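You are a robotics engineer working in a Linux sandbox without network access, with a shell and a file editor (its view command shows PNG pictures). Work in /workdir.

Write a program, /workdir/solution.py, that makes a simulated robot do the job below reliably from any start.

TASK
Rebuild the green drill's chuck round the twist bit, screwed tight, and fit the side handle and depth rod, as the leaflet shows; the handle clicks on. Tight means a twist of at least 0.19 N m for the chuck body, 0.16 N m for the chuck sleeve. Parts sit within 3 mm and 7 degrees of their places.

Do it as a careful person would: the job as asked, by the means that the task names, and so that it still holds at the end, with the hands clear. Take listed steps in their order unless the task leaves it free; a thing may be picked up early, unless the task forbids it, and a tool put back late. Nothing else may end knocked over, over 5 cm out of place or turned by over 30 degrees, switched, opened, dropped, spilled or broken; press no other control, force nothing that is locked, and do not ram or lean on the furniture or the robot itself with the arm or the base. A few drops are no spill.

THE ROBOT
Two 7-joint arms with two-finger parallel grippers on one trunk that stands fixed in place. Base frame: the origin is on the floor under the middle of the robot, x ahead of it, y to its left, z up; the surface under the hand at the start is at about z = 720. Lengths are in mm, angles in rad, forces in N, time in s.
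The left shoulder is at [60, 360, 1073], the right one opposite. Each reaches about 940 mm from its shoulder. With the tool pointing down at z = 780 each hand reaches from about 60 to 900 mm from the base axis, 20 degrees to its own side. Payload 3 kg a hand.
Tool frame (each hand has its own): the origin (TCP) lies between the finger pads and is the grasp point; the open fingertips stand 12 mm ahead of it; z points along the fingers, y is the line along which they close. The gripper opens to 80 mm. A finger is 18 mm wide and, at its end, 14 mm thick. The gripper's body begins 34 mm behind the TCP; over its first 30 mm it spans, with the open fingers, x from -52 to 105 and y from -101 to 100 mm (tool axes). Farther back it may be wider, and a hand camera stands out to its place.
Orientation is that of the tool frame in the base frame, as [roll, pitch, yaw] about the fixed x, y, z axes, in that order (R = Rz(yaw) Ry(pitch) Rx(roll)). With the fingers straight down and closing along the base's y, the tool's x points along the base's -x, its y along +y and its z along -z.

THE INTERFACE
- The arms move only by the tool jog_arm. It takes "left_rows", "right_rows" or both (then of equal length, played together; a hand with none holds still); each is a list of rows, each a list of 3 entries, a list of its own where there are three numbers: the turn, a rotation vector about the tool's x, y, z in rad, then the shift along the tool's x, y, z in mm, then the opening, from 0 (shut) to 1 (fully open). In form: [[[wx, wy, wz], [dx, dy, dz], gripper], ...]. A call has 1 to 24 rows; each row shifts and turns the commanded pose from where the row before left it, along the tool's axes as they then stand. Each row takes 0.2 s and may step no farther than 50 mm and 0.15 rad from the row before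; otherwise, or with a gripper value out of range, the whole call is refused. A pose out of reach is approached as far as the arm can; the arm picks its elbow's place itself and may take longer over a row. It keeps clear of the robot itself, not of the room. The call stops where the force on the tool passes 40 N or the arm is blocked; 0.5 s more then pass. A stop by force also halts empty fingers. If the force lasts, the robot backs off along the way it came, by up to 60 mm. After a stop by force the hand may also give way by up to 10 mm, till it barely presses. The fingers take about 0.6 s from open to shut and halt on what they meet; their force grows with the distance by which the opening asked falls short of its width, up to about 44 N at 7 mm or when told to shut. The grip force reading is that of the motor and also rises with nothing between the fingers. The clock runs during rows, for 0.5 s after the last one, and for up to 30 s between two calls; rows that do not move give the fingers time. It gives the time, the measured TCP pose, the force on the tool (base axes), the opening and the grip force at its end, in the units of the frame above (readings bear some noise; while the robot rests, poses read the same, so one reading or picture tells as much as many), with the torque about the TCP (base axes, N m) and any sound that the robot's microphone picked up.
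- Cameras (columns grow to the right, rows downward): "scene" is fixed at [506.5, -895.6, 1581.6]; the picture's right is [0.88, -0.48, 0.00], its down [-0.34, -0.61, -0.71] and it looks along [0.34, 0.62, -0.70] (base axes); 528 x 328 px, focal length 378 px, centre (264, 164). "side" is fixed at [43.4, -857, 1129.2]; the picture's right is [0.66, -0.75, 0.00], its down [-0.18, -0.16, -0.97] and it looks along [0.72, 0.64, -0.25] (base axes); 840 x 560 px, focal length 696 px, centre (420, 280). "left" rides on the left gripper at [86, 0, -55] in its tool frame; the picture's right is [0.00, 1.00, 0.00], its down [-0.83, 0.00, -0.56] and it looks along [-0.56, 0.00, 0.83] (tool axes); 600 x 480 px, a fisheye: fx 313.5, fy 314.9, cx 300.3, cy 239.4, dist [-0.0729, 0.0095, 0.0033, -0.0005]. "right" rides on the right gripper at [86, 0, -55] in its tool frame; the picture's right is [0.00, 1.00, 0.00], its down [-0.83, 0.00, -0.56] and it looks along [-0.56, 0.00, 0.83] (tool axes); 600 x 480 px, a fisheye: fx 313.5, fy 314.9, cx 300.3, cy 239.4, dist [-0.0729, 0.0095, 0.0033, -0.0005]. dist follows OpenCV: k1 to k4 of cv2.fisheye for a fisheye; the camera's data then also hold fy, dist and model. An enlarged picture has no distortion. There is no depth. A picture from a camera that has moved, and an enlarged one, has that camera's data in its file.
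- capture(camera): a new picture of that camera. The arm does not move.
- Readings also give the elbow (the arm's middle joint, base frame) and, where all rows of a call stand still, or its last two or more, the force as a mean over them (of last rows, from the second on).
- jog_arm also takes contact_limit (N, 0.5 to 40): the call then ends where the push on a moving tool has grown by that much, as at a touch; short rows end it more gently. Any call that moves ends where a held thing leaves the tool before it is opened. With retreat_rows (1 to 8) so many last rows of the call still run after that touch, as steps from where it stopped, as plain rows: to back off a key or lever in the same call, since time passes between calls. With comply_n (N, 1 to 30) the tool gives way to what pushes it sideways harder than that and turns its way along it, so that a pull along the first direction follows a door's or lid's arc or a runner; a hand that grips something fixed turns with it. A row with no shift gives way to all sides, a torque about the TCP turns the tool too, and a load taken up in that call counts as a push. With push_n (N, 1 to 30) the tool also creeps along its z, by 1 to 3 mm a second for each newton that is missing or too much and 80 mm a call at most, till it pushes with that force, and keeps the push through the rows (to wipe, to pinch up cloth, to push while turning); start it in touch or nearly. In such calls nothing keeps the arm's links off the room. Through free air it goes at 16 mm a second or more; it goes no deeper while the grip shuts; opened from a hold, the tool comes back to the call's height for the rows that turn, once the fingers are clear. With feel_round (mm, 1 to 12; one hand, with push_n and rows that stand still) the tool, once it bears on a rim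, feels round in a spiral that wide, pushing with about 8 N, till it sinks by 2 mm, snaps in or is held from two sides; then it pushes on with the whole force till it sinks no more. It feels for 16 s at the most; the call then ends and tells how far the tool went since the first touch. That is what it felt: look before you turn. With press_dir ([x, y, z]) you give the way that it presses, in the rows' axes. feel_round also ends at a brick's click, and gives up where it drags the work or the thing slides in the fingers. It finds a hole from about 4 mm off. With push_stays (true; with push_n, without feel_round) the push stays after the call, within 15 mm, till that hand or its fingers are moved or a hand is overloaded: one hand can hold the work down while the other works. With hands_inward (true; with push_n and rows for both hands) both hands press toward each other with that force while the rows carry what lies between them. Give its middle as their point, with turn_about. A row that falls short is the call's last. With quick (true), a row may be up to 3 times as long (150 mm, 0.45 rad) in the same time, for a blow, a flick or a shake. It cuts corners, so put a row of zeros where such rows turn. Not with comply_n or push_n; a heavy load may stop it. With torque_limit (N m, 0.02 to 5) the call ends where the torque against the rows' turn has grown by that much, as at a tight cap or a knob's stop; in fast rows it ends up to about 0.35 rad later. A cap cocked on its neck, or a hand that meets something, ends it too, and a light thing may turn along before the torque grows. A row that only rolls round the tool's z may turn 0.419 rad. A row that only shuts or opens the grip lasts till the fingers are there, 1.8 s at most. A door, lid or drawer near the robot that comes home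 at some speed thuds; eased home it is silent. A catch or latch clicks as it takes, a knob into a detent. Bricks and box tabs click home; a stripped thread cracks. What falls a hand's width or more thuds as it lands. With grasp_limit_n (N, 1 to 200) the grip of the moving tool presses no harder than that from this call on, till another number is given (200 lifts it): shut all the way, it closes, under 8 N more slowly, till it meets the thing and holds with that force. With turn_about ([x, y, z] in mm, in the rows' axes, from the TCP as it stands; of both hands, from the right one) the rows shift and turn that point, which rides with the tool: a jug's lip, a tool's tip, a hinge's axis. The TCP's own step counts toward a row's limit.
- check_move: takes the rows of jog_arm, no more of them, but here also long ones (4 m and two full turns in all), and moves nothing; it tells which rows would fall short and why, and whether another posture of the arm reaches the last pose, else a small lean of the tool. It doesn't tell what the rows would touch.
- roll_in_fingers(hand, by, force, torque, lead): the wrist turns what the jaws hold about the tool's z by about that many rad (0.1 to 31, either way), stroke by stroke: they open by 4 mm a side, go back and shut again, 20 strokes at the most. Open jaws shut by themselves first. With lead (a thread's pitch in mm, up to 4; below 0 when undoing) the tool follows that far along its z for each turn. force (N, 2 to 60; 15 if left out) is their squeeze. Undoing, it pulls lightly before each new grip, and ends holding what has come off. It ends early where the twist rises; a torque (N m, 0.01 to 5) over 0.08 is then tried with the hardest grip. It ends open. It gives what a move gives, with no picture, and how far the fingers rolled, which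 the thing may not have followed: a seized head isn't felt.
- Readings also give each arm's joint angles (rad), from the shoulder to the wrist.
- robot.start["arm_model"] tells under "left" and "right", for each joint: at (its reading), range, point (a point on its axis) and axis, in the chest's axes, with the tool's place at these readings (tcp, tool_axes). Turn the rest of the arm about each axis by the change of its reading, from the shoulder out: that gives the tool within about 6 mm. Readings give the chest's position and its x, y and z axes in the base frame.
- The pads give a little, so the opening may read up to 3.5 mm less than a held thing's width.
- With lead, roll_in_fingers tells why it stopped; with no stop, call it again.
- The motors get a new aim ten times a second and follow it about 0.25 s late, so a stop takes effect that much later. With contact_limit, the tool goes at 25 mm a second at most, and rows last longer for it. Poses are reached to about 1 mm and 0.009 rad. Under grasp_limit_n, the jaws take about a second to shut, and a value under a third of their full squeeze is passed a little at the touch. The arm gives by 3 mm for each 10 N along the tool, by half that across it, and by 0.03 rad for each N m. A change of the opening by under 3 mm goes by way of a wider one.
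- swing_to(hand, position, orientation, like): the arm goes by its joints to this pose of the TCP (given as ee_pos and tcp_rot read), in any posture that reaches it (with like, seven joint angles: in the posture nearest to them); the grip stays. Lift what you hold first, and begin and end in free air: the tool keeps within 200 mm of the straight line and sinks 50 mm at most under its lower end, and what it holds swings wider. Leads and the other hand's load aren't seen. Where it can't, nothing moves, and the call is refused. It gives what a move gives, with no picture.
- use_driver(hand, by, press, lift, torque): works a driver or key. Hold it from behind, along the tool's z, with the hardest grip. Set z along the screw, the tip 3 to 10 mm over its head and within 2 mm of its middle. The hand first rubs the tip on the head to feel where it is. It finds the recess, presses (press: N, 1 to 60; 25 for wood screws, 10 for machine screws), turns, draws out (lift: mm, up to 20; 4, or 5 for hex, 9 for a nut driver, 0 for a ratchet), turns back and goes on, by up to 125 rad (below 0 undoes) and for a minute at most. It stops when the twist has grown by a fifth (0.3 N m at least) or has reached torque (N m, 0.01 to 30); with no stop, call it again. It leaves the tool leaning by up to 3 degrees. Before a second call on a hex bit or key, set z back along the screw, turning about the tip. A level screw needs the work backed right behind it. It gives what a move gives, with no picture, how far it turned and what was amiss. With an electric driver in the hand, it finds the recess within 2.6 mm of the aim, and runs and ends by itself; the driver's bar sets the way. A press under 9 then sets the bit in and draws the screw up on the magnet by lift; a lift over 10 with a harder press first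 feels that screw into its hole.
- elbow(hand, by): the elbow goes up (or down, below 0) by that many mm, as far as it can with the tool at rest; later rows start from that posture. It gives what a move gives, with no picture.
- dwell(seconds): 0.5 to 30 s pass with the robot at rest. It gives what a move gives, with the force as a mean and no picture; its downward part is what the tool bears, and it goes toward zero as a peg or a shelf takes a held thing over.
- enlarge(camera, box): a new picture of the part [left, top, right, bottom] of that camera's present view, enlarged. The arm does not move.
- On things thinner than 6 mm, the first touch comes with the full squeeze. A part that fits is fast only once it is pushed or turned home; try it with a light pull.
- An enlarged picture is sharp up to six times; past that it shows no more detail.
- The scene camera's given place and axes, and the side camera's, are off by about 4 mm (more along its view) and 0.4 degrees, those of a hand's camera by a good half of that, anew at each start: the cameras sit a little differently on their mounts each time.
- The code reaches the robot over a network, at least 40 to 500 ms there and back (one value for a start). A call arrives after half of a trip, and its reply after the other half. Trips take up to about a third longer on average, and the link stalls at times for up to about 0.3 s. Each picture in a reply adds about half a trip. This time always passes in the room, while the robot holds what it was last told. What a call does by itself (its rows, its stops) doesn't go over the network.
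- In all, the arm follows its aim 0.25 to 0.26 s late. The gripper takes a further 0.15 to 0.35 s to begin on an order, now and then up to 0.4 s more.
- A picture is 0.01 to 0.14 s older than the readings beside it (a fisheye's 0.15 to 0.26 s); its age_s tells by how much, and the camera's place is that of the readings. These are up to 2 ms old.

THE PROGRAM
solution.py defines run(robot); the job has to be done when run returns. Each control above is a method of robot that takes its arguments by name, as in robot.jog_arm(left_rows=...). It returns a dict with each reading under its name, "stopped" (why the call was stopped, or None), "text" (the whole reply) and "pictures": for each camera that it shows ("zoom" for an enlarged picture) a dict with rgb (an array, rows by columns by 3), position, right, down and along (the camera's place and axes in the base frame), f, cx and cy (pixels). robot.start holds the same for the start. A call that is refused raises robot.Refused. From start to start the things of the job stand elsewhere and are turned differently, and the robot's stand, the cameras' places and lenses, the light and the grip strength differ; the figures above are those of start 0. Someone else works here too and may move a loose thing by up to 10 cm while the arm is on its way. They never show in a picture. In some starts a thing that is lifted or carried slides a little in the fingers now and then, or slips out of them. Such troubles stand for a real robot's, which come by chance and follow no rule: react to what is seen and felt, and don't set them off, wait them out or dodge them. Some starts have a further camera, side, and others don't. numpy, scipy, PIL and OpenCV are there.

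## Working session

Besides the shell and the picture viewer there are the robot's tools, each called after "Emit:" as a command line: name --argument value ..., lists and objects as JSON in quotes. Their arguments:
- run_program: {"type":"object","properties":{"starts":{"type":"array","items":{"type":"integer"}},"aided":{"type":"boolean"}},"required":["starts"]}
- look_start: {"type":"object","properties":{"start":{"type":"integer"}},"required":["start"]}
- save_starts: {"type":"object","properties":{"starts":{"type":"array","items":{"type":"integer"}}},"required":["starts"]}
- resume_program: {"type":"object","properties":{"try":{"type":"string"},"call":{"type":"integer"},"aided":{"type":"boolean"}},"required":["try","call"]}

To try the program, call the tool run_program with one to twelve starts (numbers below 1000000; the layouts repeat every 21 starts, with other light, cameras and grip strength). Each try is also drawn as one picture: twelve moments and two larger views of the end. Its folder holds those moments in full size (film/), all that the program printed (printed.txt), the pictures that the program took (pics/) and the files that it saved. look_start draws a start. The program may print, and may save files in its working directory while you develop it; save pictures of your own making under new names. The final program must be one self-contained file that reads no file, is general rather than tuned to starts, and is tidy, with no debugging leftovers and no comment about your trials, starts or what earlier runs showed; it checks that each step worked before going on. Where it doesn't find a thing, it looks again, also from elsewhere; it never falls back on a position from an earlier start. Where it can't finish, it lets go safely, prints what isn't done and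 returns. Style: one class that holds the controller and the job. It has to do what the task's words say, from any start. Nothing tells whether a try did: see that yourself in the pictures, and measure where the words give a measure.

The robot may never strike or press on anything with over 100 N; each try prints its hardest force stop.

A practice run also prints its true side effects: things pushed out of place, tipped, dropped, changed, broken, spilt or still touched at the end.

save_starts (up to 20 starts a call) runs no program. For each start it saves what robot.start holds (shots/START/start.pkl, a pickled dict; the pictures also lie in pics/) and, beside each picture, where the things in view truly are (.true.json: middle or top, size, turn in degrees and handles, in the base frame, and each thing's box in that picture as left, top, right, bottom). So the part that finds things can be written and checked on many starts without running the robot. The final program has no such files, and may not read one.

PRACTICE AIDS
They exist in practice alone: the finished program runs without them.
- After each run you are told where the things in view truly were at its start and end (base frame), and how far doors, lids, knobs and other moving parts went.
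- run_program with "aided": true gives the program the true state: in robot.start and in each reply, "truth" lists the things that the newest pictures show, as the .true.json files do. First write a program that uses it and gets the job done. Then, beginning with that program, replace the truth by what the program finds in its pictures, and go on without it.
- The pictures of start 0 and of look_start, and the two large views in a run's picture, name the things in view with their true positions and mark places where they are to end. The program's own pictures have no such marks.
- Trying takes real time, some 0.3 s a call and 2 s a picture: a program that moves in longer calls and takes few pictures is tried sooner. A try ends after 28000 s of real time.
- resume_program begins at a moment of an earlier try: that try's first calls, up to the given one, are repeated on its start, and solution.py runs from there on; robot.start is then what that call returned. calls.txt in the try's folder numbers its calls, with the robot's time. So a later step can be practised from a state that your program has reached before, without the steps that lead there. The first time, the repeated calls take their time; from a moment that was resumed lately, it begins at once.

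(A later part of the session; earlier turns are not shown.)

```bash
cd /workdir && head -c 29000 b.py
```

```text
# ---------------------------------------------------------------- the robot at work

MOUNT = pose((85.5, 0, -55), [[0, -0.8268, -0.5624], [1, 0, 0], [0, -0.5624, 0.8268]])
OTHER = {'right': 'left', 'left': 'right'}
HOME = {hand: tool_at((480, -380 * side, 1030)) for hand, side in SIDE.items()}
LOOKOUTS = [('right', tool_at((540, -330, 1060))), ('left', tool_at((540, 220, 1060))),
            ('right', tool_at((830, -290, 1020), 95 * DEG)), ('right', tool_at((580, -100, 1040))),
            ('left', tool_at((760, 190, 1020), -70 * DEG)), ('right', tool_at((660, -480, 1000))),
            ('left', tool_at((600, 330, 1000)))]
DETOURS = [(0, 0, 45), (0, 0, 130), (0, 0, 240), (-60, 0, 0), (-150, 0, 0), (-70, 0, 70), (-150, 0, 130), (-150, 0, 270)]


class Job:
    """Drives both arms through the job. A step that goes wrong raises RuntimeError and is tried again."""

    def __init__(self, robot):
        self.robot = robot
        self.state = dict(robot.start)
        self.at_rest = False
        self.opening = dict.fromkeys(SIDE, 80.0)
        self.mount = dict.fromkeys(SIDE, MOUNT)
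        self.parts = new_parts()
        self.handle, self.body, *self.jaws, self.bit, self.sleeve, self.rod = self.parts
        self.held = self.drill = self.rack = None
        self.heard = ''
        self.bulk, self.fixtures = [], np.zeros((1, 3))
        self.troubles, self.chance = [], np.random.default_rng(0)

    # ------------------------------------------------------------ moving

    def call(self, control, **arguments):
        """Calls a control and keeps its readings; notices when the held part is lost."""
        reply = getattr(self.robot, control)(**arguments)
        self.state.update(reply)
        self.heard += reply.get('heard') or ''
        self.at_rest = control in ('dwell', 'capture', 'enlarge')
        held = self.held
        if held and ('left the tool' in (reply.get('stopped') or '') or self.width(held.hand) < 2.5):
            self.lose(held.part, self.tool(held.hand) @ held.hold, 'slipped out of the fingers')
        return reply

    def lose(self, part, P, how):
        """Notes that a part is no longer at the pose P, and ends the step."""
        part.last_seen, part.pose, part.depth = apply(P, part.form.middle), None, 0
        self.held = None
        raise RuntimeError(f'the {part.name} {how}')

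    def tool(self, hand):
        return pose(self.state[hand + '_ee_pos'], Rot.from_euler('xyz', self.state[hand + '_tcp_rot']).as_matrix())

    def width(self, hand):
        return self.state[hand + '_width']

    def jog(self, hand, steps, **options):
        """Moves by steps in the tool's own frame. Returns why it stopped, if a stop was asked for."""
        rows = [[Rot.from_matrix(D[:3, :3]).as_rotvec().tolist(), D[:3, 3].tolist(), self.opening[hand] / 80]
                for D in steps]
        for i in range(0, len(rows), 24):
            stopped = self.call('jog_arm', **{hand + '_rows': rows[i:i + 24]}, **options)['stopped']
            if stopped and not options:
                raise RuntimeError(f'the {hand} hand met something')
            if stopped:
                return stopped
        return None

    def play(self, hand, poses, **options):
        return self.jog(hand, [inv(A) @ B for A, B in zip([self.tool(hand), *poses], poses)], **options)

    def go(self, hand, goal, step=10.0, **options):
        return self.play(hand, line(hand, self.tool(hand), goal, step, 0.06), **options)

    def lift(self, hand, by):
        self.go(hand, self.within_reach(hand, raised(self.tool(hand), by)), 8)

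    def settle(self, hand, goal, within=0.6):
        """Goes to a near pose, and corrects what the joints' friction leaves over."""
        for _ in range(4):
            T = self.tool(hand)
            far, askew = gap(T, goal)
            if np.linalg.norm((T - goal)[:2, 3]) < within and far < 2 and askew < 0.5 * DEG:
                break
            self.go(hand, shifted(goal, 0.4 * (T - goal)[:3, 3]) if far < 2.5 else goal)

    def grip(self, hand, width, squeeze=200):
        self.opening[hand] = min(width, 80.0)
        self.jog(hand, [pose()], grasp_limit_n=squeeze)
        return self.width(hand)

    def press(self, hand, force, **options):
        self.jog(hand, [pose()] * 4, push_n=force, press_dir=(-self.tool(hand)[2, :3]).tolist(), **options)

    def obstacles(self, but=None):
        standing = [part for part in self.parts if part.pose is not None and part is not but]
        return np.vstack([self.fixtures, *[apply(part.pose, part.skin) for part in standing]])

    def ground(self, X):
        """How far over the table a thing would lie at the points X: more on the two boards, nan past the edge."""
        height = np.where(apply(inv(self.drill), X)[..., 1] > TABLE_EDGE, 0, np.nan)
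        for P, board in ((self.drill, PLATE), (self.rack, RACK_BULK)):
            at = apply(inv(P), X)[..., :2]
            height[((at > board[0, :2]) & (at < board[-1, :2])).all(-1)] = np.ptp(board[:, 2])
        return height

    def off_lane(self, P, part):
        """The shift that brings a part at the pose P over the open strip of the table."""
        return (LANE - apply(inv(self.drill) @ P, part.form.middle)[1]) * self.drill[:3, 1]

    def postures(self, hand, poses):
        return postures(self.robot.start['arm_model'][hand], self.state['chest position'], hand, poses)

    def within_reach(self, hand, T):
        """The tool pose T, leaned away from the shoulder if the arm would not reach it otherwise."""
        out = (T[:3, 3] - self.robot.start['arm_model'][hand]['point'][0]) * (1, 1, 0)
        axis = np.cross(out, UP) / np.linalg.norm(out)
        poses = [turned(T, T[:3, 3], a * DEG * axis) for a in (0, 3, 6, 10, 15)]
        return poses[np.argmax(self.postures(hand, poses)[0] > 0.1)]

    def clearance(self, hand, poses, width, points):
        """The room round the arm and its load at each tool pose (-1: out of reach), and the joints' spare."""
        spare, joints = self.postures(hand, poses)
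        rooms, boxes, tree = np.full(len(poses), -1.0), hand_boxes(width), cKDTree(points[::3])
        for i in np.flatnonzero(spare >= 0):
            arm = np.vstack([np.linspace(joints[i, 4], end, 6) for end in (apply(poses[i], (0, 0, -207)), joints[i, 3])])
            rooms[i] = min(room(poses[i], boxes, points), max(0, tree.query(arm, distance_upper_bound=90)[0].min() - 62))
            if self.held and self.held.hand == hand:
                rooms[i] = min(rooms[i], room(poses[i] @ self.held.hold, self.held.part.boxes, points))
        return rooms, spare

    def travel(self, hand, goal, alone=True):
        """Goes to a pose by a route that keeps clear of everything; the other hand makes way first.

        A part is carried over the open table rather than over other things."""
        if alone:
            self.park(OTHER[hand])
        ends, points = [self.tool(hand), goal], self.obstacles()
        held = self.held if self.held and self.held.hand == hand else None
        width = self.width(hand) if held else self.opening[hand]
        nodes = [shifted(T, by) for T in ends for by in DETOURS]
        if held:
            nodes += [shifted(T, self.off_lane(T @ held.hold, held.part) + by * UP) for T in ends for by in (0, 45)]
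        nodes = ends + [self.within_reach(hand, T) for T in nodes]
        rooms = self.clearance(hand, nodes, width, points)[0]
        nodes = ends + [T for T, free in zip(nodes[2:], rooms[2:]) if free >= LEAST_ROOM]

        def length(A, B):
            d = split(hand, B) - split(hand, A)
            plain = 50 + max(np.linalg.norm(d[:3]), 300 * np.linalg.norm(d[3:]))
            if not held:
                return plain
            aside = np.linspace(*[self.off_lane(T @ held.hold, held.part) for T in (A, B)], 9)
            return plain * (1 + 2 * np.clip(np.linalg.norm(aside, axis=1) / 40 - 1, 0, 1).mean())

        def cost(A, B):
            poses = line(hand, A, B, 14, 0.1)
            free = self.clearance(hand, poses, width, points)[0]
            wanted = [min(20, *(r + 0.15 * gap(T, end)[0] for r, end in zip(rooms, ends))) for T in poses]
            if free.min() < min(1, rooms[0]):
                return np.inf
            return 30 * np.maximum(wanted - free - 1, 0).sum()

        route = cheapest_route(nodes, length, cost)
        if route is None:
            raise RuntimeError(f'the {hand} hand has no free way')
        self.play(hand, [T for A, B in zip([ends[0], *route], route) for T in line(hand, A, B, 47, 0.14, eased=True)])
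        far, askew = gap(self.tool(hand), goal)
        if far > 10 or askew > 4 * DEG:
            raise RuntimeError(f'the {hand} hand fell short of its aim')

    def park(self, hand):
        """Takes a hand home and lets its elbow come back to the middle."""
        if gap(self.tool(hand), HOME[hand])[0] > 15:
            self.travel(hand, HOME[hand], alone=False)
            if abs(self.state[hand + '_joint angles'][2]) > 0.3:
                self.call('swing_to', hand=hand, position=HOME[hand][:3, 3].tolist(), orientation=[np.pi, 0, np.pi],
                          like=[0, -0.2, 0, 2.4, 0, 0.9, 0])

    # ------------------------------------------------------------ seeing

    def picture(self, hand, control, **arguments):
        if not self.at_rest:
            self.call('dwell', seconds=0.5)
        T = self.tool(hand)
        picture = self.call(control, camera=hand, **arguments)['pictures']['zoom' if arguments else hand]
        return view_of(picture, T @ self.mount[hand], [apply(T, s) for s in finger_solids(self.width(hand))])

    def zoom(self, hand, X, margin=6.0):
        """Enlarged views of the points X: one, or one of each end if they spread far."""
        lens = view_of(self.robot.start['pictures'][hand], self.tool(hand) @ self.mount[hand])
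        uv = project(lens, X)
        along = uv[:, np.ptp(uv, axis=0).argmax()]
        along = along - along.min()
        groups = [uv] if along.max() < 220 else [uv[along < 0.42 * along.max()], uv[along > 0.58 * along.max()]]
        views = []
        for uv in groups:
            half = np.ptp(uv, axis=0).max() / 2 + margin * lens.f[0] / np.linalg.norm(X.mean(0) - lens.camera[:3, 3])
            half = np.clip(half, 45, 200)
            middle = np.clip((uv.min(0) + uv.max(0)) / 2, half, np.array(lens.log.shape[1::-1]) - half)
            views.append(self.picture(hand, 'enlarge', box=[int(v) for v in (*(middle - half), *(middle + half))]))
        return views

    def calibrate(self, hand):
        """Finds how the hand's camera sits on its mount from the edges of the fingers."""
        for width in (56, 48, 64):
            fingers = [finger_edges(self.grip(hand, width), side) for side in (-1, 1)]
            T, form = self.tool(hand), shape(marks=fingers)
            views = [view for E in fingers for view in self.zoom(hand, apply(T, E[:, :3]))]
            for view in views:
                view.hiders = []
            guess = search(views, form, [T], 0.7, *(views[0].camera[:3, :3] * (5, 5, 10)).T)
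            seen, share = fit(views, form, guess, [4] * 3 + [0.003] * 3, T, (1.5, 1, 0.6, 0.4, 0.3, 0.2, 0.2))
            if share > 0.55:
                self.mount[hand] = inv(seen) @ views[0].camera
                return
            self.go(hand, shifted(T, (-20, 0, 0)))
        raise RuntimeError(f"the {hand} hand's camera does not show its fingers")

    def measure(self, hand, form, P, span, yaws=(0,), height=0.3):
        """The pose of a thing that stands within span of the pose P, and how well it is borne out."""
        X = apply(P, skin(form.solids, 5) if form.solids else form.points)
        views = self.zoom(hand, X[X[:, 2] > P[2, 3] + form.floor], span + 2)
        P = search_level(views, form, P, max(0.45, span / 11), span, yaws)
        return fit(views, form, P, (3, 3, height, 0, 0, 0.1 if len(yaws) > 1 else 0))

    def side_views(self, X, landmark, P):
        """The free hand's views of the points X over the drill, set right by a landmark at the pose P."""
        hand = OTHER[self.held.hand]
        self.opening[hand] = 80.0
        self.travel(hand, tool_at(self.drill[:3, 3] + (0, -270 * SIDE[hand], 110), SIDE[hand] * 90 * DEG, 25 * DEG), False)
        views = self.zoom(hand, apply(P, landmark.points))
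        across = views[0].camera[:3, 0]
        seen = search(views, landmark, [P], 0.6, 4 * across, 4 * UP)
        seen, share = fit(views, landmark, seen, (3, 0.03, 3, 0, 0, 0), upright(P[:3, 3], yaw_of(views[0].camera)))
        views = self.zoom(hand, X, 20)
        for view in views:
            view.camera = shifted(view.camera, (P - seen)[:3, 3] * (share > 0.5))
        return views

    def check_hold(self, *landmark):
        """Measures how the held part sits in the fingers; with a landmark, from the side as well."""
        held = self.held
        T, form = self.tool(held.hand), held.part.form
        X = apply(T @ held.hold, held.part.skin)
        views = (self.side_views(X, *landmark) if landmark else []) + self.zoom(held.hand, X)
        down = T[:3, 1] * T[2, 1] - UP
        down /= np.linalg.norm(down)
        pads = pose(apply(T, (0, 0, PAD)), np.c_[np.cross(T[:3, 1], down), T[:3, 1], down])
        grain = max(0.5, form.step / 2)
        notch = 3 * grain / np.linalg.norm(X - pads[:3, 3], axis=1).max()
        fits = []
        for slide, span, turn in ((0, 1.5, 0), (6, 9, 6 * DEG), (6, 9, 24 * DEG)):
            turns = notch * np.arange(-round(turn / notch), round(turn / notch) + 1)
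            starts = [shifted(turned(T @ held.hold, pads[:3, 3], a * T[:3, 1]), slide * down) for a in turns]
            P = search(views, form, starts, grain, (0.5 + 0.15 * span) * pads[:3, 0], span * down)
            P, share = fit(views, form, P, (0.5, 0.4, 3, 0.03, 0.04, 0.03), pads)
            fits.append((share - 0.05 * len(fits), inv(T) @ P))
            if share > 0.75:
                break
        share, hold = max(fits, key=lambda entry: entry[0])
        if share > 0.45:
            held.hold = hold

    def sightings(self, view, part, rests):
        """The poses in which a wide view may show a part, the likeliest first and no two at one place."""
        bulk = self.bulk + [apply(p.pose, s) for p in self.parts if p.pose is not None for s in p.form.solids]
        starts = [P for rest in rests for P in yawed(part.form, rest, headings(part, rest, 10))]
        found = patches(view, part.form, starts, bulk, self.ground(CHART))
        places = np.array([apply(P, part.form.middle)[:2] for _, P in found]).reshape(-1, 2)
        merit = np.array([score for score, _ in found])
        if part.last_seen is not None:
            merit -= np.minimum(np.linalg.norm(places - part.last_seen[:2], axis=1), 250) / 700
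        while np.isfinite(merit).any():
            best = merit.argmax()
            yield found[best][1]
            merit[np.linalg.norm(places - places[best], axis=1) < 10 + 0.3 * part.form.size] = -np.inf

    def spot(self, hand, part, view):
        """Looks for a part that stands upright in a wide view, which the hand has just taken."""
        for P in islice(self.sightings(view, part, part.rests[:1]), 3):
            P, share = self.measure(hand, part.form, P, 13, [0] if part.round else range(-8, 9, 2))
            if share > 0.6:
                part.pose = P
                return

    def near_views(self, X, margin):
        """Enlarged views of the points X from near, and from two sides if there is room."""
        place, points, options = X.mean(0), self.obstacles(), []
        tree = cKDTree(points[np.linalg.norm(points - place, axis=1) > 22])
        for hand in SIDE:
            aims = list(product(SIDE[hand] * np.arange(-90, 181, 30) * DEG, (0, 60), (65, 130, 220)))
            poses = [tool_at(apply(upright(place, yaw), (-back, 0, up)), yaw) for yaw, back, up in aims]
            poses = [self.within_reach(hand, T) for T in poses]
            for (yaw, back, up), T, free, spare in zip(aims, poses, *self.clearance(hand, poses, 80, points)):
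                sight = np.linspace(apply(T @ MOUNT, (0, 0, 0)), place, 30)
                if free > 10 and spare > 0.05 and tree.query(sight)[0].min() > 7:
                    cost = up + back + 30 * abs(yaw) + 0.2 * abs(place[1] + 360 * SIDE[hand]) + 10 / spare
                    options.append(Record(hand=hand, pose=T, yaw=yaw, cost=cost))
        views = []
        for _ in range(min(2, len(options))):
            best = min(options, key=lambda option: option.cost)
            self.opening[best.hand] = 80.0
            self.travel(best.hand, best.pose)
            views += self.zoom(best.hand, X, margin)
            for option in options:
                option.cost += 300 * max(0, 1.2 - abs(wrap(option.yaw - best.yaw))) + 100 * (option.hand != best.hand)
        return views

    def inspect(self, part, P):
        """Looks from near whether a part lies about at the pose P, in any of its ways to rest."""
        form, grain = part.form, 0.04 * part.form.size
        views = self.near_views(apply(P, part.skin), 14 + grain * 4)
        place = apply(P, form.middle)
        place[2] = np.nan_to_num(self.ground(place))
        fits = []
        for rest in part.rests if views else []:
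            rest = shifted(rest, place)
            yaws = np.array(headings(part, rest, 8))
            for group in np.array_split(yaws, min(4, len(yaws))):
                P = search_level(views, form, rest, min(grain, 2), 14, group)
                P = search_level(views, form, P, 0.5, 2.5, np.arange(-4, 5) if len(yaws) > 1 else [0])
                fits.append(fit(views, form, P, (2, 2, 0.3, 0.01, 0.01, 0.05)))
        P, share = max(fits, key=lambda entry: entry[1], default=(P, 0))
        if share > 0.65:
            part.pose = P

    def locate(self, part):
        """Looks for a part from one lookout after another, the nearest to where it was last seen first."""
        lookouts, tried = LOOKOUTS[2:] + LOOKOUTS[:2], []
        if part.last_seen is not None:
            x, y, _ = part.last_seen
            lookouts = [('right' if y < 0 else 'left', tool_at((np.clip(x - 100, 500, 620), y, 930))), *LOOKOUTS]
        for hand, T in lookouts:
            if self.clearance(hand, [T], 0, self.obstacles())[0][0] < 15:
                continue
            self.opening[hand] = 0.0
            self.travel(hand, T)
            for P in islice(self.sightings(self.picture(hand, 'capture'), part, part.rests), 2):
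                place = apply(P, part.form.middle)
                if all(np.linalg.norm(place - other) > 12 for other in tried):
                    tried.append(place)
                    self.inspect(part, P)
                if part.pose is not None:
                    return
        raise RuntimeError(f'the {part.name} is nowhere to be seen')

    def find_fixtures(self, views):
        """Finds the drill by its green, the rack by the rod's red stop, and the leaflet behind them."""
        near = strongest(views, TABLE + 50, (-1, 1, 0), 25)
        drill = search_level(views, DRILL, upright((*near[:2], TABLE + NOSE_HEIGHT)), 5, 90, range(0, 360, 5))
        drill, drill_share = fit(views, DRILL, drill, (5, 5, 0, 0, 0, 0.1), reaches=(5, 4, 3, 2))
        near = strongest(views[1:], TABLE + RACK_HEIGHT + 7, (1, -1, 0), 4)
        starts = [upright(near - 7 * UP, a * DEG) @ pose((-60, -25, 0)) for a in range(0, 360, 3)]
        rack = search(views[1:], RACK, starts, 2.5, (7, 0, 0), (0, 7, 0))
        rack, rack_share = fit(views[1:], RACK, rack, (3, 3, 0, 0, 0, 0.05), reaches=(3, 2, 2))
        if drill_share < 0.62 or rack_share < 0.65:
            return False
        scene = self.robot.start['pictures']['scene']
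        scene = [view_of(scene, pose(scene['position'], np.transpose([scene[k] for k in ('right', 'down', 'along')])))]
        starts = [drill @ upright((200, 170, -NOSE_HEIGHT), a * DEG) for a in range(-24, 25, 4)]
        leaflet = search(scene, LEAFLET, starts, 9, 350 * drill[:3, 0], 110 * drill[:3, 1])
        leaflet = fit(scene, LEAFLET, leaflet, (10, 10, 3, 0, 0, 0.1), reaches=(20, 12, 12))[0]
        self.drill, self.rack = drill, rack
        self.bulk = [apply(drill, s) for s in DRILL_BULK] + [apply(rack, BURR), apply(leaflet, LEAFLET_BULK)]
        boards = [apply(drill, PLATE) - 3 * UP, apply(rack, RACK_BULK) - 3 * UP]
        self.fixtures = np.vstack([skin(self.bulk[:-1] + boards, 6), skin(self.bulk[-1:], 12) - 12 * leaflet[:3, 1]])
        return True

    def look_closely(self, hand, name, form, P, height):
        """The exact pose of a fixture, from that height over it."""
        self.opening[hand] = 80.0
        for yaw in (0, 60, -45):
            self.travel(hand, self.within_reach(hand, tool_at(P[:3, 3] + height * UP, SIDE[hand] * yaw * DEG)))
            seen, share = self.measure(hand, form, P, 6, (0, -1, 1), height=0.5)
            if share > 0.55:
                return seen
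        raise RuntimeError(f'the {name} is not to be seen from near')

    def survey(self):
        """Finds everything on the table."""
        for hand in SIDE:
            self.calibrate(hand)
        for aside in ((0, 0, 0), (40, 70, -10), (-30, -70, 0)):
            views = []
            for hand, T in LOOKOUTS[:2]:
                self.opening[hand] = 0.0
                self.play(hand, line(hand, self.tool(hand), shifted(T, aside), 47, 0.14, eased=True))
                views.append(self.picture(hand, 'capture'))
            if self.find_fixtures(views):
                break
        else:
            raise RuntimeError('the drill and the rack are not to be seen')
        racked = list(zip([*self.jaws, self.bit, self.rod], HOLES))
        for part, hole in racked:
            part.pose, part.depth = self.rack @ pose(hole), -hole[2]
        for ((hand, _), view), part in product(zip(LOOKOUTS, views), self.parts):
            if part.pose is None:
                self.spot(hand, part, view)
        for part in self.parts:
            if part.pose is None:
                self.locate(part)
        self.rack = self.look_closely('left', 'rack', RACK, self.rack, 115)
        for part, hole in racked:
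            part.pose = self.rack @ pose(hole)
            part.hole = Record(pose=part.pose, depth=part.depth)
        self.drill = self.look_closely('right', "drill's spindle", NOSE, self.drill, 50)

    # ------------------------------------------------------------ taking and carrying

    def ways(self, part, places, margin, rises, choice):
        """The grips out of choice that are within reach and have room on a part at each of the places."""
        points, found = self.obstacles(part), []
        for hand, grip in product(SIDE, choice):
            options = [(i, P @ spin) for (i, P), spin in product(enumerate(places), part.spins[:1 if grip.rough else None])]
            options = [(i, P) for i, P in options if (P @ grip.pose)[2, 2] < 0.1
                       and abs((P @ grip.pose)[2, 1]) < (0.1 if part.round else 0.35)]
            if options:
                poses = [raised(P @ grip.pose, by) for _, P in options for by in rises]
                rooms, spare = np.reshape(self.clearance(hand, poses, grip.width + margin, points), (2, len(options), -1)).min(2)
                for (i, P), T, free, slack in zip(options, poses[::len(rises)], rooms, spare):
                    if free >= LEAST_ROOM and slack > 0.02:
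                        cost = 3 / free + 0.05 / slack + 0.05 * abs(wrist_yaw(hand, T)) + T[2, 2] + 1
                        cost += 0.3 * min(len(self.troubles), 3) * self.chance.random() + grip.rough * grip.width / 50
                        found.append(Record(hand=hand, grip=grip, key=(hand, id(grip)), index=i, place=P, cost=cost))
        return found

    def free_places(self, part, rests):
        """Poses in which a part can be set down in front of the drill, where both hands reach it."""
        tree = cKDTree(self.obstacles(part)[:, :2])
        spots = apply(self.drill, list(product(range(-300, 150, 25), (-130, -155, -180), [0]))) * (1, 1, 0)
        merit = np.minimum(tree.query(spots[:, :2])[0], 0.5 * part.form.size + 90)
        spot = spots[np.argmax(merit - 0.2 * abs(spots[:, 1]) - 0.3 * abs(apply(inv(self.drill), spots)[:, 1] - LANE))]
        places = [shifted(P, spot) for rest in rests for P in yawed(part.form, rest, headings(part, rest, 30))]
        return [P for P in places if tree.query(apply(P, part.skin)[:, :2])[0].min() > 12
                and apply(inv(self.drill) @ P, part.skin)[:, 1].min() > TABLE_EDGE + 15]

    def plan(self, part, goal):
        """The next grip on a part, and where that grip takes it: to the goal, or to the table on the way there."""
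        rises = (0, *self.rises(part))
        picks = self.ways(part, [part.pose], 22, rises, part.grips)
        ends = self.ways(part, [goal], 10, (0, 13), [grip for grip in part.grips if grip.final])
        as_it_lies = resting(part.form, part.pose[2, :3])
        rests = [rest for rest in part.rests if rest[2, 2] > 0.9] + ([as_it_lies] if part.pose[2, 2] < 0.9 else [])
        stops = None
        for leg in range(4 if picks else 0):
            best = {way.key: way for way in sorted(ends, key=lambda way: -way.cost)}
            pairs = [(pick, best[pick.key]) for pick in picks if pick.key in best]
            if pairs:
                return *min(pairs, key=lambda pair: pair[0].cost + pair[1].cost), leg == 0
            stops = stops or self.ways(part, self.free_places(part, rests), 22, (0, 45), part.grips)
            onward = {}
            for way in stops:
                if way.key in best:
                    onward[way.index] = min(onward.get(way.index, np.inf), way.cost + best[way.key].cost)
            ends = [Record(**{**vars(way), 'cost': way.cost + onward[way.index]}) for way in stops if way.index in onward]
        places = self.free_places(part, [as_it_lies])
        for pick in sorted(self.ways(part, [part.pose], 14, rises, rough_grips(part)), key=lambda way: way.cost):
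            ends = [end for end in self.ways(part, places, 14, (2, 45), [pick.grip]) if end.hand == pick.hand]
            if ends:
                return pick, min(ends, key=lambda end: end.cost), False
        raise RuntimeError(f'the {part.name} cannot be gripped where it lies')

    @staticmethod
    def rises(part):
        """How far over its grip a hand halts before it takes a part, and how far it then lifts the part."""
        return (14, part.depth + 14) if part.depth else (32, 45)

    def take(self, part, way, end, last_leg):
        """Grips a part; a loose one is measured once more first."""
        hand, grip, rise = way.hand, way.grip, self.rises(part)[0]
        self.opening[hand] = min(grip.width + (14 if grip.rough else 22), 80.0)
        self.travel(hand, raised(way.place @ grip.pose, rise))
        part.pose = way.place
        if not part.depth:
            yaws = (0, -3, 3, -6, 6)[:len(headings(part, part.pose, 1))]
            part.pose, share = self.measure(hand, part.form, way.place, 7, yaws)
            if share < 0.5:
                self.lose(part, way.place, 'is not where it was')
        T = part.pose @ grip.pose
        self.settle(hand, raised(T, rise))
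        if room(T, hand_boxes(grip.width)[:1], np.zeros((1, 3))) < LEAST_ROOM + 0.4:
            self.go(hand, raised(T, 4), 5, contact_limit=5)
            self.go(hand, raised(T, -2), 0.8, contact_limit=2)
        else:
            self.go(hand, T, 5, contact_limit=5)
        least = 3 if grip.rough else max(3, grip.width - 4.5)
        if gap(self.tool(hand), T)[0] > 3 or not least < self.grip(hand, 0) < grip.width + 2:
            self.lose(part, part.pose, 'does not come between the fingers')
        hold = pose((inv(self.tool(hand)) @ T)[:3, 3] * (1, 0, 1)) @ inv(grip.pose)
        self.held = Record(hand=hand, part=part, grip=grip, hold=hold, place=end.place, last_leg=last_leg)
        self.heard, part.pose, part.depth = '', None, 0

    def hover(self, rise, *landmark):
        """Carries the held part to that height over its place; checks over the open table how it sits in the fingers."""
        held = self.held
        P = raised(held.place, rise)
        if not held.last_leg:
            stop = P @ inv(held.hold)
        else:
            stop = P @ inv(held.hold) if landmark else self.tool(held.hand)
            aside = self.off_lane(stop @ held.hold, held.part)
            stop = shifted(stop, aside * (np.linalg.norm(aside) > 55))
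            rooms = self.clearance(held.hand, [raised(stop, by) for by in (0, 45, 130)], held.grip.width, self.obstacles())[0]
            stop = raised(stop, (0, 45, 130)[np.argmax(rooms > 6)]) if rooms.max() > 6 else P @ inv(held.hold)
        if gap(stop, self.tool(held.hand))[0] > 1:
            self.travel(held.hand, self.within_reach(held.hand, stop))
        if not held.grip.rough:
            self.check_hold(*landmark)
        if held.last_leg:
            self.trav
```

```bash
cd /workdir && tail -c +29001 b.py | head -c 29500
```

```text
el(held.hand, self.within_reach(held.hand, P @ inv(held.hold)))
        return held.hand, held.place @ inv(held.hold)

    def let_go(self, margin, rise):
        """Opens the fingers and takes the hand up; the part stays at its place."""
        held, self.held = self.held, None
        held.part.pose = held.place
        self.grip(held.hand, held.grip.width + margin)
        self.lift(held.hand, rise)

    def set_down(self):
        """Stands the held part on the table."""
        hand, T = self.hover(45)
        self.go(hand, raised(T, 6), 5, contact_limit=4)
        self.go(hand, raised(T, -4), 0.8, contact_limit=2)
        off = (self.tool(hand) - T)[:3, 3]
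        if off[2] > 4.5:
            raise RuntimeError(f'something lies where the {self.held.part.name} was to stand')
        held = self.held
        held.place = shifted(held.place, off * (1, 1, 0))
        self.let_go(14 if held.grip.rough else 22, 32)
        if held.grip.rough:
            self.lose(held.part, held.place, 'had to be moved into the open')

    def fetch(self, part, goal, rise, *landmark):
        """Brings a part to that height over its goal. Returns the hand and the tool's pose at the goal."""
        for _ in range(6):
            if not self.held:
                step, lift = 4 if part.depth else 10, self.rises(part)[1]
                self.take(part, *self.plan(part, goal))
                self.go(self.held.hand, raised(self.tool(self.held.hand), lift), step)
            if self.held.last_leg:
                return self.hover(rise, *landmark)
            self.set_down()
        raise RuntimeError(f'the {part.name} does not come into the right grip')

    # ------------------------------------------------------------ joining

    def insert(self, hand, T, depth, wide, short=3.0):
        """Lowers the held part by depth into its seat at the tool pose T, feeling round where it meets a rim."""
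        self.settle(hand, raised(T, depth + 4), 0.4)
        self.go(hand, raised(T, -3), 2, contact_limit=3)
        if self.tool(hand)[2, 3] > T[2, 3] + short:
            self.press(hand, 8)
        for _ in range(3):
            before = self.tool(hand)[2, 3]
            if before < T[2, 3] + short:
                return
            self.press(hand, 8, feel_round=wide)
            if self.tool(hand)[2, 3] > before - 1.5:
                break
        if self.tool(hand)[2, 3] > T[2, 3] + short:
            raise RuntimeError(f'the {self.held.part.name} does not go in')

    def stroke(self, first, last):
        """The right wrist's yaws at the ends of a stroke, given in degrees from the line from shoulder to chuck."""
        out = self.drill[:2, 3] - self.robot.start['arm_model']['right']['point'][0][:2]
        return np.arctan2(out[1], out[0]) + first * DEG, np.arctan2(out[1], out[0]) + last * DEG

    def turn(self, hand, grip, by, step, pitch=0.0, **options):
        """Turns the hand round the axis of the part that it would hold with that grip, following a thread."""
        rows = int(abs(by) / step) + 1
        onward = upright(pitch * by / rows / 2 / np.pi * UP, by / rows)
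        return self.jog(hand, [inv(grip.pose) @ onward @ grip.pose] * rows, **options)

    def tighten(self, hand, grip, axis, last, torque):
        """Turns on in ever smaller steps. Tells whether the twist has come up to torque."""
        self.grip(hand, 0)
        twists = [0.0]
        while len(twists) < 30 and wrist_yaw(hand, self.tool(hand)) > last:
            turn = np.clip((torque - twists[-1]) / 2.5, 0.015, 0.06)
            self.jog(hand, [inv(grip.pose) @ upright(yaw=-turn) @ grip.pose, pose(), pose()])
            lever = (self.tool(hand)[:3, 3] - axis) / 1000
            twists.append(abs(self.state[hand + '_moment'][2] + np.cross(lever, self.state[hand + '_ft_force'])[2]))
            if min(twists[-2:]) > torque or min(twists[-8:]) > 0.8 * torque:
                return True
            if len(twists) > 6 and max(twists[-3:]) < 0.25 * torque:
                break
        return False

    def screw(self, part, seat, pitch, stroke, step, torque):
        """Screws a part that stands on its thread down to the height seat, stroke by stroke, and tightens it."""
        hand, grip, axis = 'right', part.grips[0], part.pose[:3, 3].copy()
        first, last = stroke
        self.opening[hand] = grip.width + 18
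        self.travel(hand, self.within_reach(hand, upright(axis + 30 * UP, first) @ grip.pose))
        self.go(hand, upright(axis, first) @ grip.pose, 5, contact_limit=5)
        for _ in range(int(1.6 * (axis[2] - seat) / pitch * 2 * np.pi / (first - last)) + 4):
            self.settle(hand, upright(axis, first) @ grip.pose, 0.8)
            self.grip(hand, 0, 26)
            stopped = self.turn(hand, grip, last - first, step, pitch, torque_limit=0.5 * torque)
            axis[2] = max(seat, axis[2] - (first - wrist_yaw(hand, self.tool(hand))) * pitch / 2 / np.pi)
            part.pose = upright(axis)
            if stopped and self.tighten(hand, grip, axis, last - 5 * DEG, torque):
                self.grip(hand, grip.width + 18)
                self.lift(hand, 35)
                part.pose = upright((*axis[:2], seat))
                return
            self.grip(hand, grip.width + 12)
            self.turn(hand, grip, first - wrist_yaw(hand, self.tool(hand)), step)
        raise RuntimeError(f'the {part.name} does not come tight')

    def sits(self, hand, part, depth=0):
        """Tells whether pictures show a part in its seat, neither higher nor lower, and notes how it is turned."""
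        P, form = part.pose, sunk(part.form, depth)
        X = apply(P, part.skin[part.skin[:, 2] > form.floor])
        starts = [P @ upright(2.5 * UP, a * DEG) for a in ([0] if part.round else range(-3, 4))]
        for _ in range(3):
            views = self.zoom(hand, X, 8)
            seen = search(views, form, starts, 0.5, 1.5 * views[0].camera[:3, 0], 4.5 * UP)
            about = upright(P[:3, 3], yaw_of(views[0].camera))
            seen, share = fit(views, form, seen, (1, 0.03, 3, 0.005, 0.005, 0.02), about)
            if share > 0.45 and abs(seen[2, 3] - P[2, 3]) < 2.5:
                part.pose = upright(P[:3, 3], yaw_of(seen))
                return True
            self.lift(hand, 15)
        return False

    def leave(self, margin, rise, depth=0):
        """Lets go of the held part, which is that deep in its seat, and checks that it stays there."""
        hand, part = self.held.hand, self.held.part
        self.let_go(margin, rise)
        if not self.sits(hand, part, depth):
            self.lose(part, part.pose, 'does not stay in its place')

    # ------------------------------------------------------------ the steps

    def fit_handle(self, handle):
        hand, T = self.fetch(handle, self.drill @ pose((0, 0, -21.6)), 52)
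        self.heard = ''
        self.insert(hand, T, 22, 3, short=10)
        self.press(hand, 15)
        if 'snap' not in self.heard:
            self.press(hand, 30)
        if self.tool(hand)[2, 3] > T[2, 3] + 2.5:
            raise RuntimeError('the side handle does not click on')
        self.leave(20, 45)

    def set_body(self, body):
        hand, T = self.fetch(body, upright(self.drill[:3, 3] + 9.3 * UP), 23)
        self.insert(hand, T, 8, 3, short=4.4)
        self.leave(18, 30)

    def screw_body(self, body):
        self.screw(body, self.drill[2, 3] + 4.2, 1.27, self.stroke(185, -88), 0.3, 0.3)
        seen, share = self.measure('right', FACE, body.pose, 1.5, range(0, 120, 4), height=0.7)
        if share < 0.6:
            raise RuntimeError('the chuck body does not sit in its place')
        body.pose = seen

    def fit_jaw(self, jaw):
        number = [other is jaw for other in self.jaws].index(True)
        slot = self.body.pose @ upright(yaw=number * 120 * DEG) @ pose((SLOT, 0, BODY_TOP - SLOT_DEPTH))
        hand, T = self.fetch(jaw, raised(slot, 6), 36)
        self.insert(hand, raised(T, -3), 12, 2, short=5)
        self.held.place = slot
        self.leave(9, 25, SLOT_DEPTH)

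    def fit_bit(self, bit):
        hand, T = self.fetch(bit, raised(self.body.pose, BODY_TOP - SLOT_DEPTH), 46, BODY, self.body.pose)
        self.insert(hand, T, 32, 3, short=5)
        self.press(hand, 10)
        self.leave(16, 20, 33)

    def set_sleeve(self, sleeve):
        hand, T = self.fetch(sleeve, raised(self.body.pose, 16), 104)
        self.settle(hand, raised(T, 100), 1)
        self.go(hand, raised(T, 40), 5, contact_limit=5)
        self.insert(hand, T, 34, 3, short=4)
        self.leave(18, 30)

    def screw_sleeve(self, sleeve):
        self.screw(sleeve, self.body.pose[2, 3] + 11.5, 1.5, self.stroke(192, 117), 0.14, 0.26)
        if not self.sits('right', sleeve):
            raise RuntimeError('the chuck sleeve does not sit in its place')

    def fit_rod(self, rod):
        hand, T = self.fetch(rod, self.handle.pose @ pose((LUG, 0, RING_TOP - 30)), 45, SLEEVE, self.sleeve.pose)
        self.insert(hand, T, 30, 3, short=5)
        self.press(hand, 10)
        self.leave(16, 20, 29)

    def back_off(self):
        """Takes the hands up until they are clear of everything; an empty one opens first."""
        for hand in SIDE:
            if not self.held and gap(self.tool(hand), HOME[hand])[0] > 15:
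                self.grip(hand, self.width(hand) + 10)
            for _ in range(8):
                if self.clearance(hand, [self.tool(hand)], self.width(hand), self.obstacles())[0][0] > LEAST_ROOM + 2:
                    break
                self.go(hand, raised(self.tool(hand), 15), 5, contact_limit=15)

    def attempt(self, step, *parts):
        """Does a step, with fresh tries after a trouble. Returns what went wrong last, if it stays undone."""
        self.troubles = []
        for _ in range(16):
            try:
                if self.troubles:
                    self.back_off()
                for part in parts:
                    if part.pose is None and not self.held:
                        self.locate(part)
                step(*parts)
                return None
            except (RuntimeError, self.robot.Refused) as error:
                trouble = str(error)
                print(f'Trouble: {trouble}.')
                self.troubles.append(trouble)
                if 'slipped' not in trouble and self.troubles.count(trouble) == 4:
                    break
        return trouble

    def finish(self):
        for hand in SIDE:
            self.park(hand)

    def run(self):
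        left = [(self.fit_handle, self.handle), (self.set_body, self.body), (self.screw_body, self.body),
                *[(self.fit_jaw, jaw) for jaw in self.jaws], (self.fit_bit, self.bit),
                (self.set_sleeve, self.sleeve), (self.screw_sleeve, self.sleeve), (self.fit_rod, self.rod)]
        trouble = self.attempt(self.survey)
        while left and not trouble:
            trouble = self.attempt(*left[0])
            left = left if trouble else left[1:]
        self.attempt(self.finish)
        if trouble:
            print(f"Not fitted: {', '.join(dict.fromkeys(part.name for _, part in left))}; {trouble}.")
        else:
            print('The chuck is rebuilt and tight; the side handle and the depth rod are on.')


def run(robot):
    Job(robot).run()
```

```bash
cd /workdir && cat dev.py; cat p3.py; cat v1.py
```

```text
"""dev harness: records replies, logs to log.txt, draws overlays"""
import pickle, os, time, sys, glob, traceback, shutil, builtins, numpy as np, cv2
import main
from main import *
np.set_printoptions(precision=2, suppress=True, linewidth=220)
LOG=None
def log(*a):
    if LOG: LOG.write(' '.join(str(x) for x in a)+'\n'); LOG.flush()
    else: builtins.print(*a)
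def dec(r):
    for p in r.get('pictures',{}).values(): p['rgb']=cv2.imdecode(p['rgb'],1)
    return r
def load(run,n): return dec(pickle.load(open(f'/workdir/runs/{run}/rec/{n:04d}.pkl','rb'))[2])
def views(run): return pickle.load(open(f'/workdir/runs/{run}/views.pkl','rb'))
def view(run,n,V=None):
    d=(V or views(run))[n]; p=list(load(run,n)['pictures'].values())[0]
    return view_of(p,d['camera'],d['hiders']),d
def fmt(T): return f"{T[:3,3]} yaw{np.degrees(yaw_of(T)):.1f} tilt{np.degrees(np.arccos(np.clip(T[2,2],-1,1))):.1f}"
class Rec:
    """records replies; replays the first `upto` calls of run `src` before going live"""
    def __init__(s, robot, src=None, upto=0, save=True):
        s._r=robot; s.n=0; s.src=src and f'/workdir/runs/{src}'; s.upto=upto; s.save=save; s.truth={}; s.cpu=time.process_time()
        s.Refused=robot.Refused if robot is not None else type('Refused',(Exception,),{})
        s.start=pickle.load(open(f'{s.src}/rec/start.pkl','rb')) if src else robot.start
        if save: os.makedirs('rec',exist_ok=True); pickle.dump(s.start,open('rec/start.pkl','wb'))
    def __getattr__(s,name):
        def f(**kw):
            s.n+=1; cpu=time.process_time()-s.cpu
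            if s.n<=s.upto:
                fn=f'{s.src}/rec/{s.n:04d}.pkl'
                if not os.path.exists(fn): raise SystemExit('end of record')
                n0,k0,r=pickle.load(open(fn,'rb'))
                if n0!=name: raise SystemExit(f'replay differs at {s.n}: {n0} vs {name}')
                if s.save: os.link(fn,f'rec/{s.n:04d}.pkl')
                dec(r)
            else:
                try: r=getattr(s._r,name)(**kw)
                except s.Refused as e: log('REFUSED',name,e); s.n-=1; raise
                if s.save:
                    c=dict(r); c['pictures']={k:{**p,'rgb':cv2.imencode('.png',p['rgb'])[1]} for k,p in r.get('pictures',{}).items()}
                    pickle.dump((name,kw,c),open(f'rec/{s.n:04d}.pkl','wb'))
            s.t=r.get('time',0)
            if name not in('enlarge','capture') and not (name=='dwell' and kw['seconds']<=.5):
                h=kw.get('hand') or ('left' if 'left_rows' in kw else 'right')
                o=' '.join(f"{k.replace('_rows','').replace('contact_limit','cl')}={len(v) if 'rows' in k else v}" for k,v in kw.items() if k not in('press_dir','like','orientation','position'))
                ex=[l for l in r['text'].split('\n') if not l.startswith(('time','left','right','chest','stops so far'))]
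                ex=' | '.join(ex); ex=ex.replace(' (left hand)','').replace(' (right hand)','')
                if 'changed by as much' in ex: ex=ex[:ex.index('the force on the tool changed')]+'CONTACT'+(ex[ex.index('heard'):] if 'heard' in ex else '')
                fr=sys._getframe(1); st=[]
                while fr:
                    if fr.f_code.co_filename.endswith('main.py') and fr.f_code.co_name not in('call','jog','play','go','run','attempt'): st.append(fr.f_code.co_name)
                    fr=fr.f_back
                log(f"#{s.n} t={r.get('time')} {'<'.join(st[:2])} {'' if name=='jog_arm' else name} {o} p={r.get(h+'_ee_pos')} F={r.get(h+'_ft_force')} Mz={r.get(h+'_moment')[2]} w={r.get(h+'_width')} {'cpu%.1f'%cpu if cpu>1.5 else ''} {ex[:330]}".replace(', ',' '))
            if r.get('truth'): s.last_truth=r['truth']
            s.cpu=time.process_time()
            return r
        return f
def overlay(view,form,T,text=''):
    im=(255*(np.clip(np.exp(view.log)-12,0,255)[:,:,::-1]/255.)**.7).astype(np.uint8).copy()
    for u,v in project(view,apply(T,seen_edges(view,form,T)[:,:3]))-.5:
        if abs(u)<3000 and abs(v)<3000: cv2.circle(im,(int(u*16),int(v*16)),20,(0,255,0),-1,cv2.LINE_AA,4)
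    cv2.putText(im,text,(4,im.shape[0]-10),0,.7,(0,255,255),2)
    return im
NAMES={'HANDLE':'handle','BODY':'body','FACE':'body','SLEEVE':'sleeve','JAW':'jaw','BIT':'bit','ROD':'rod'}
def form_name(form):
    for k,v in vars(main).items():
        if v is form: return k
    for k in NAMES:
        v=getattr(main,k)
        if form.solids and v.solids and form.solids[0] is v.solids[0]: return k
    return 'X'
def true_of(rec,name,near):
    c=[t for t in getattr(rec,'last_truth',[]) if name in t['name']]
    return min(c,key=lambda t:np.linalg.norm(near-t['centre'])) if c else None
def rig(rec,pics=True):
    fit0=main.fit
    def fit1(views,form,T,*a,**k):
        P,share=fit0(views,form,T,*a,**k); nm=form_name(form); who=sys._getframe(1).f_code.co_name
        if who=='measure': who=sys._getframe(2).f_code.co_name
        txt=''
        if nm in NAMES:
            full=getattr(main,'BODY' if nm=='FACE' else nm).points; c=apply(P,(full.min(0)+full.max(0))/2); t=true_of(rec,NAMES[nm],c)
            if t: txt=f"err{np.round(c-t['centre'],1)} true yaw{t['yaw']} tilt{t['tilt']} z{t['foot_top_z']}"
        log('  fit',rec.n,who,nm,fmt(P),f'share={share:.2f}',txt)
        if pics:
            os.makedirs('ov',exist_ok=True)
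            for i,v in enumerate(views): cv2.imwrite(f'ov/{rec.n:04d}_{who}_{nm}{i}.jpg',overlay(v,form,P,f'{share:.2f}'))
        return P,share
    main.fit=fit1
    def say(*a): log('>>>',rec.n,*a); builtins.print(f'#{rec.n} t={rec.t}',*a)
    main.print=say
    pic0=Job.picture; rec.views={}
    def pic1(self,hand,*a,**k):
        v=pic0(self,hand,*a,**k); fr=sys._getframe(1); st=[]
        while fr: st.append(fr.f_code.co_name); fr=fr.f_back
        rec.views[rec.n]=dict(hand=hand,camera=v.camera,hiders=v.hiders,T=self.tool(hand),hold=self.held and self.held.hold,part=self.held and self.held.part.name,stack=st,truth=getattr(rec,'last_truth',None),width=self.width(hand))
        if pics: pickle.dump(rec.views,open('views.pkl','wb'))
        return v
    Job.picture=pic1
    plan0=Job.plan
    def plan1(self,part,*a,**k):
        t0=time.process_time(); r=plan0(self,part,*a,**k); w,e=r[:2]
        log('  plan',part.name,w.hand,'grip',([g is w.grip for g in part.grips]+[True]).index(True),'at',np.round(split(w.hand,w.place@w.grip.pose)/([1]*3+[DEG]*4)),'to',np.round(split(w.hand,e.place@w.grip.pose)/([1]*3+[DEG]*4)),r[2],f'{w.cost:.2f} {e.cost:.2f} cpu{time.process_time()-t0:.1f}')
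        return r
    Job.plan=plan1
def go(robot,src=None,upto=0,job=None):
    global LOG
    LOG=open('log.txt','w'); shutil.copy('/workdir/main.py','main_used.py')
    rec=Rec(robot,src,upto); rig(rec)
    try: (job or Job)(rec).run()
    except Exception: log(traceback.format_exc()); builtins.print(traceback.format_exc()[-500:])
    log('END t',rec.t,'cpu',time.process_time())
if __name__=='__main__':
    rec=Rec(None,sys.argv[1],10**6,save=False); os.chdir('/workdir/tmp'); rig(rec); Job(rec).run()
# offline planner test with dropped parts
from p1 import *
rng=np.random.default_rng(int(sys.argv[1]))
for n in map(int,sys.argv[2:]):
    j=setup(n); D=j.drill; B=upright(D[:3,3]+3.85*UP,n*17*DEG)
    goals=[(D@pose((0,0,-22)),52),(raised(B,6),22),*[(B@upright(yaw=k*120*DEG)@pose((SLOT,0,24)),36) for k in range(3)],(raised(B,18),46),(raised(B,16),104),(D@pose((LUG,0,-22+RING_TOP-30)),45)]
    for part,(g,r) in zip(j.parts,goals):
        for _ in range(50):
            k=rng.integers(min(1,len(part.rests)-1),len(part.rests)); yaw=rng.uniform(-180,180); at=np.r_[rng.normal(655,35),D[1,3]+rng.uniform(-100,250),0]
            P=shifted(yawed(part.form,part.rests[k],[yaw])[0],at)
            if cKDTree(j.obstacles(part)[:,:2]).query(apply(P,part.skin)[:,:2])[0].min()>2: break
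        part.pose,part.depth=P,0; t0=time.time()
        try: txt=sim(j,part,g,r)
        except RuntimeError as e: txt='FAIL '+str(e); j.held=None; [j.play(h,[HOME[h]]) for h in SIDE]
        print(n,part.name,'rest',k,at[:2].round(),'yaw%.0f'%yaw,f'{time.time()-t0:.0f}s',txt,flush=True)
        part.pose=B if part is j.body else raised(g,-6) if 'jaw' in part.name else g
import sys
from dev import *
def sheet(items,out,cols=4,w=480):
    ims=[]
    for run,n in items:
        p=list(load(run,n)['pictures'].values())[0]; im=p['rgb'][:,:,::-1].copy()
        s=w/max(im.shape[:2]); im=cv2.resize(im,None,fx=s,fy=s,interpolation=cv2.INTER_AREA); c=np.zeros((w,w,3),np.uint8); c[:im.shape[0],:im.shape[1]]=im
        cv2.putText(c,f'{run[4:]} {n}',(4,18),0,.6,(0,255,255),2); ims.append(c)
    while len(ims)%cols: ims.append(ims[0]*0)
    cv2.imwrite(out,np.vstack([np.hstack(ims[i:i+cols]) for i in range(0,len(ims),cols)]))
if __name__=='__main__':
    it=[]
    for a in sys.argv[2:]:
        r,ns=a.split(':'); it+=[(r,int(n)) for n in ns.split(',')]
    sheet(it,sys.argv[1])
```

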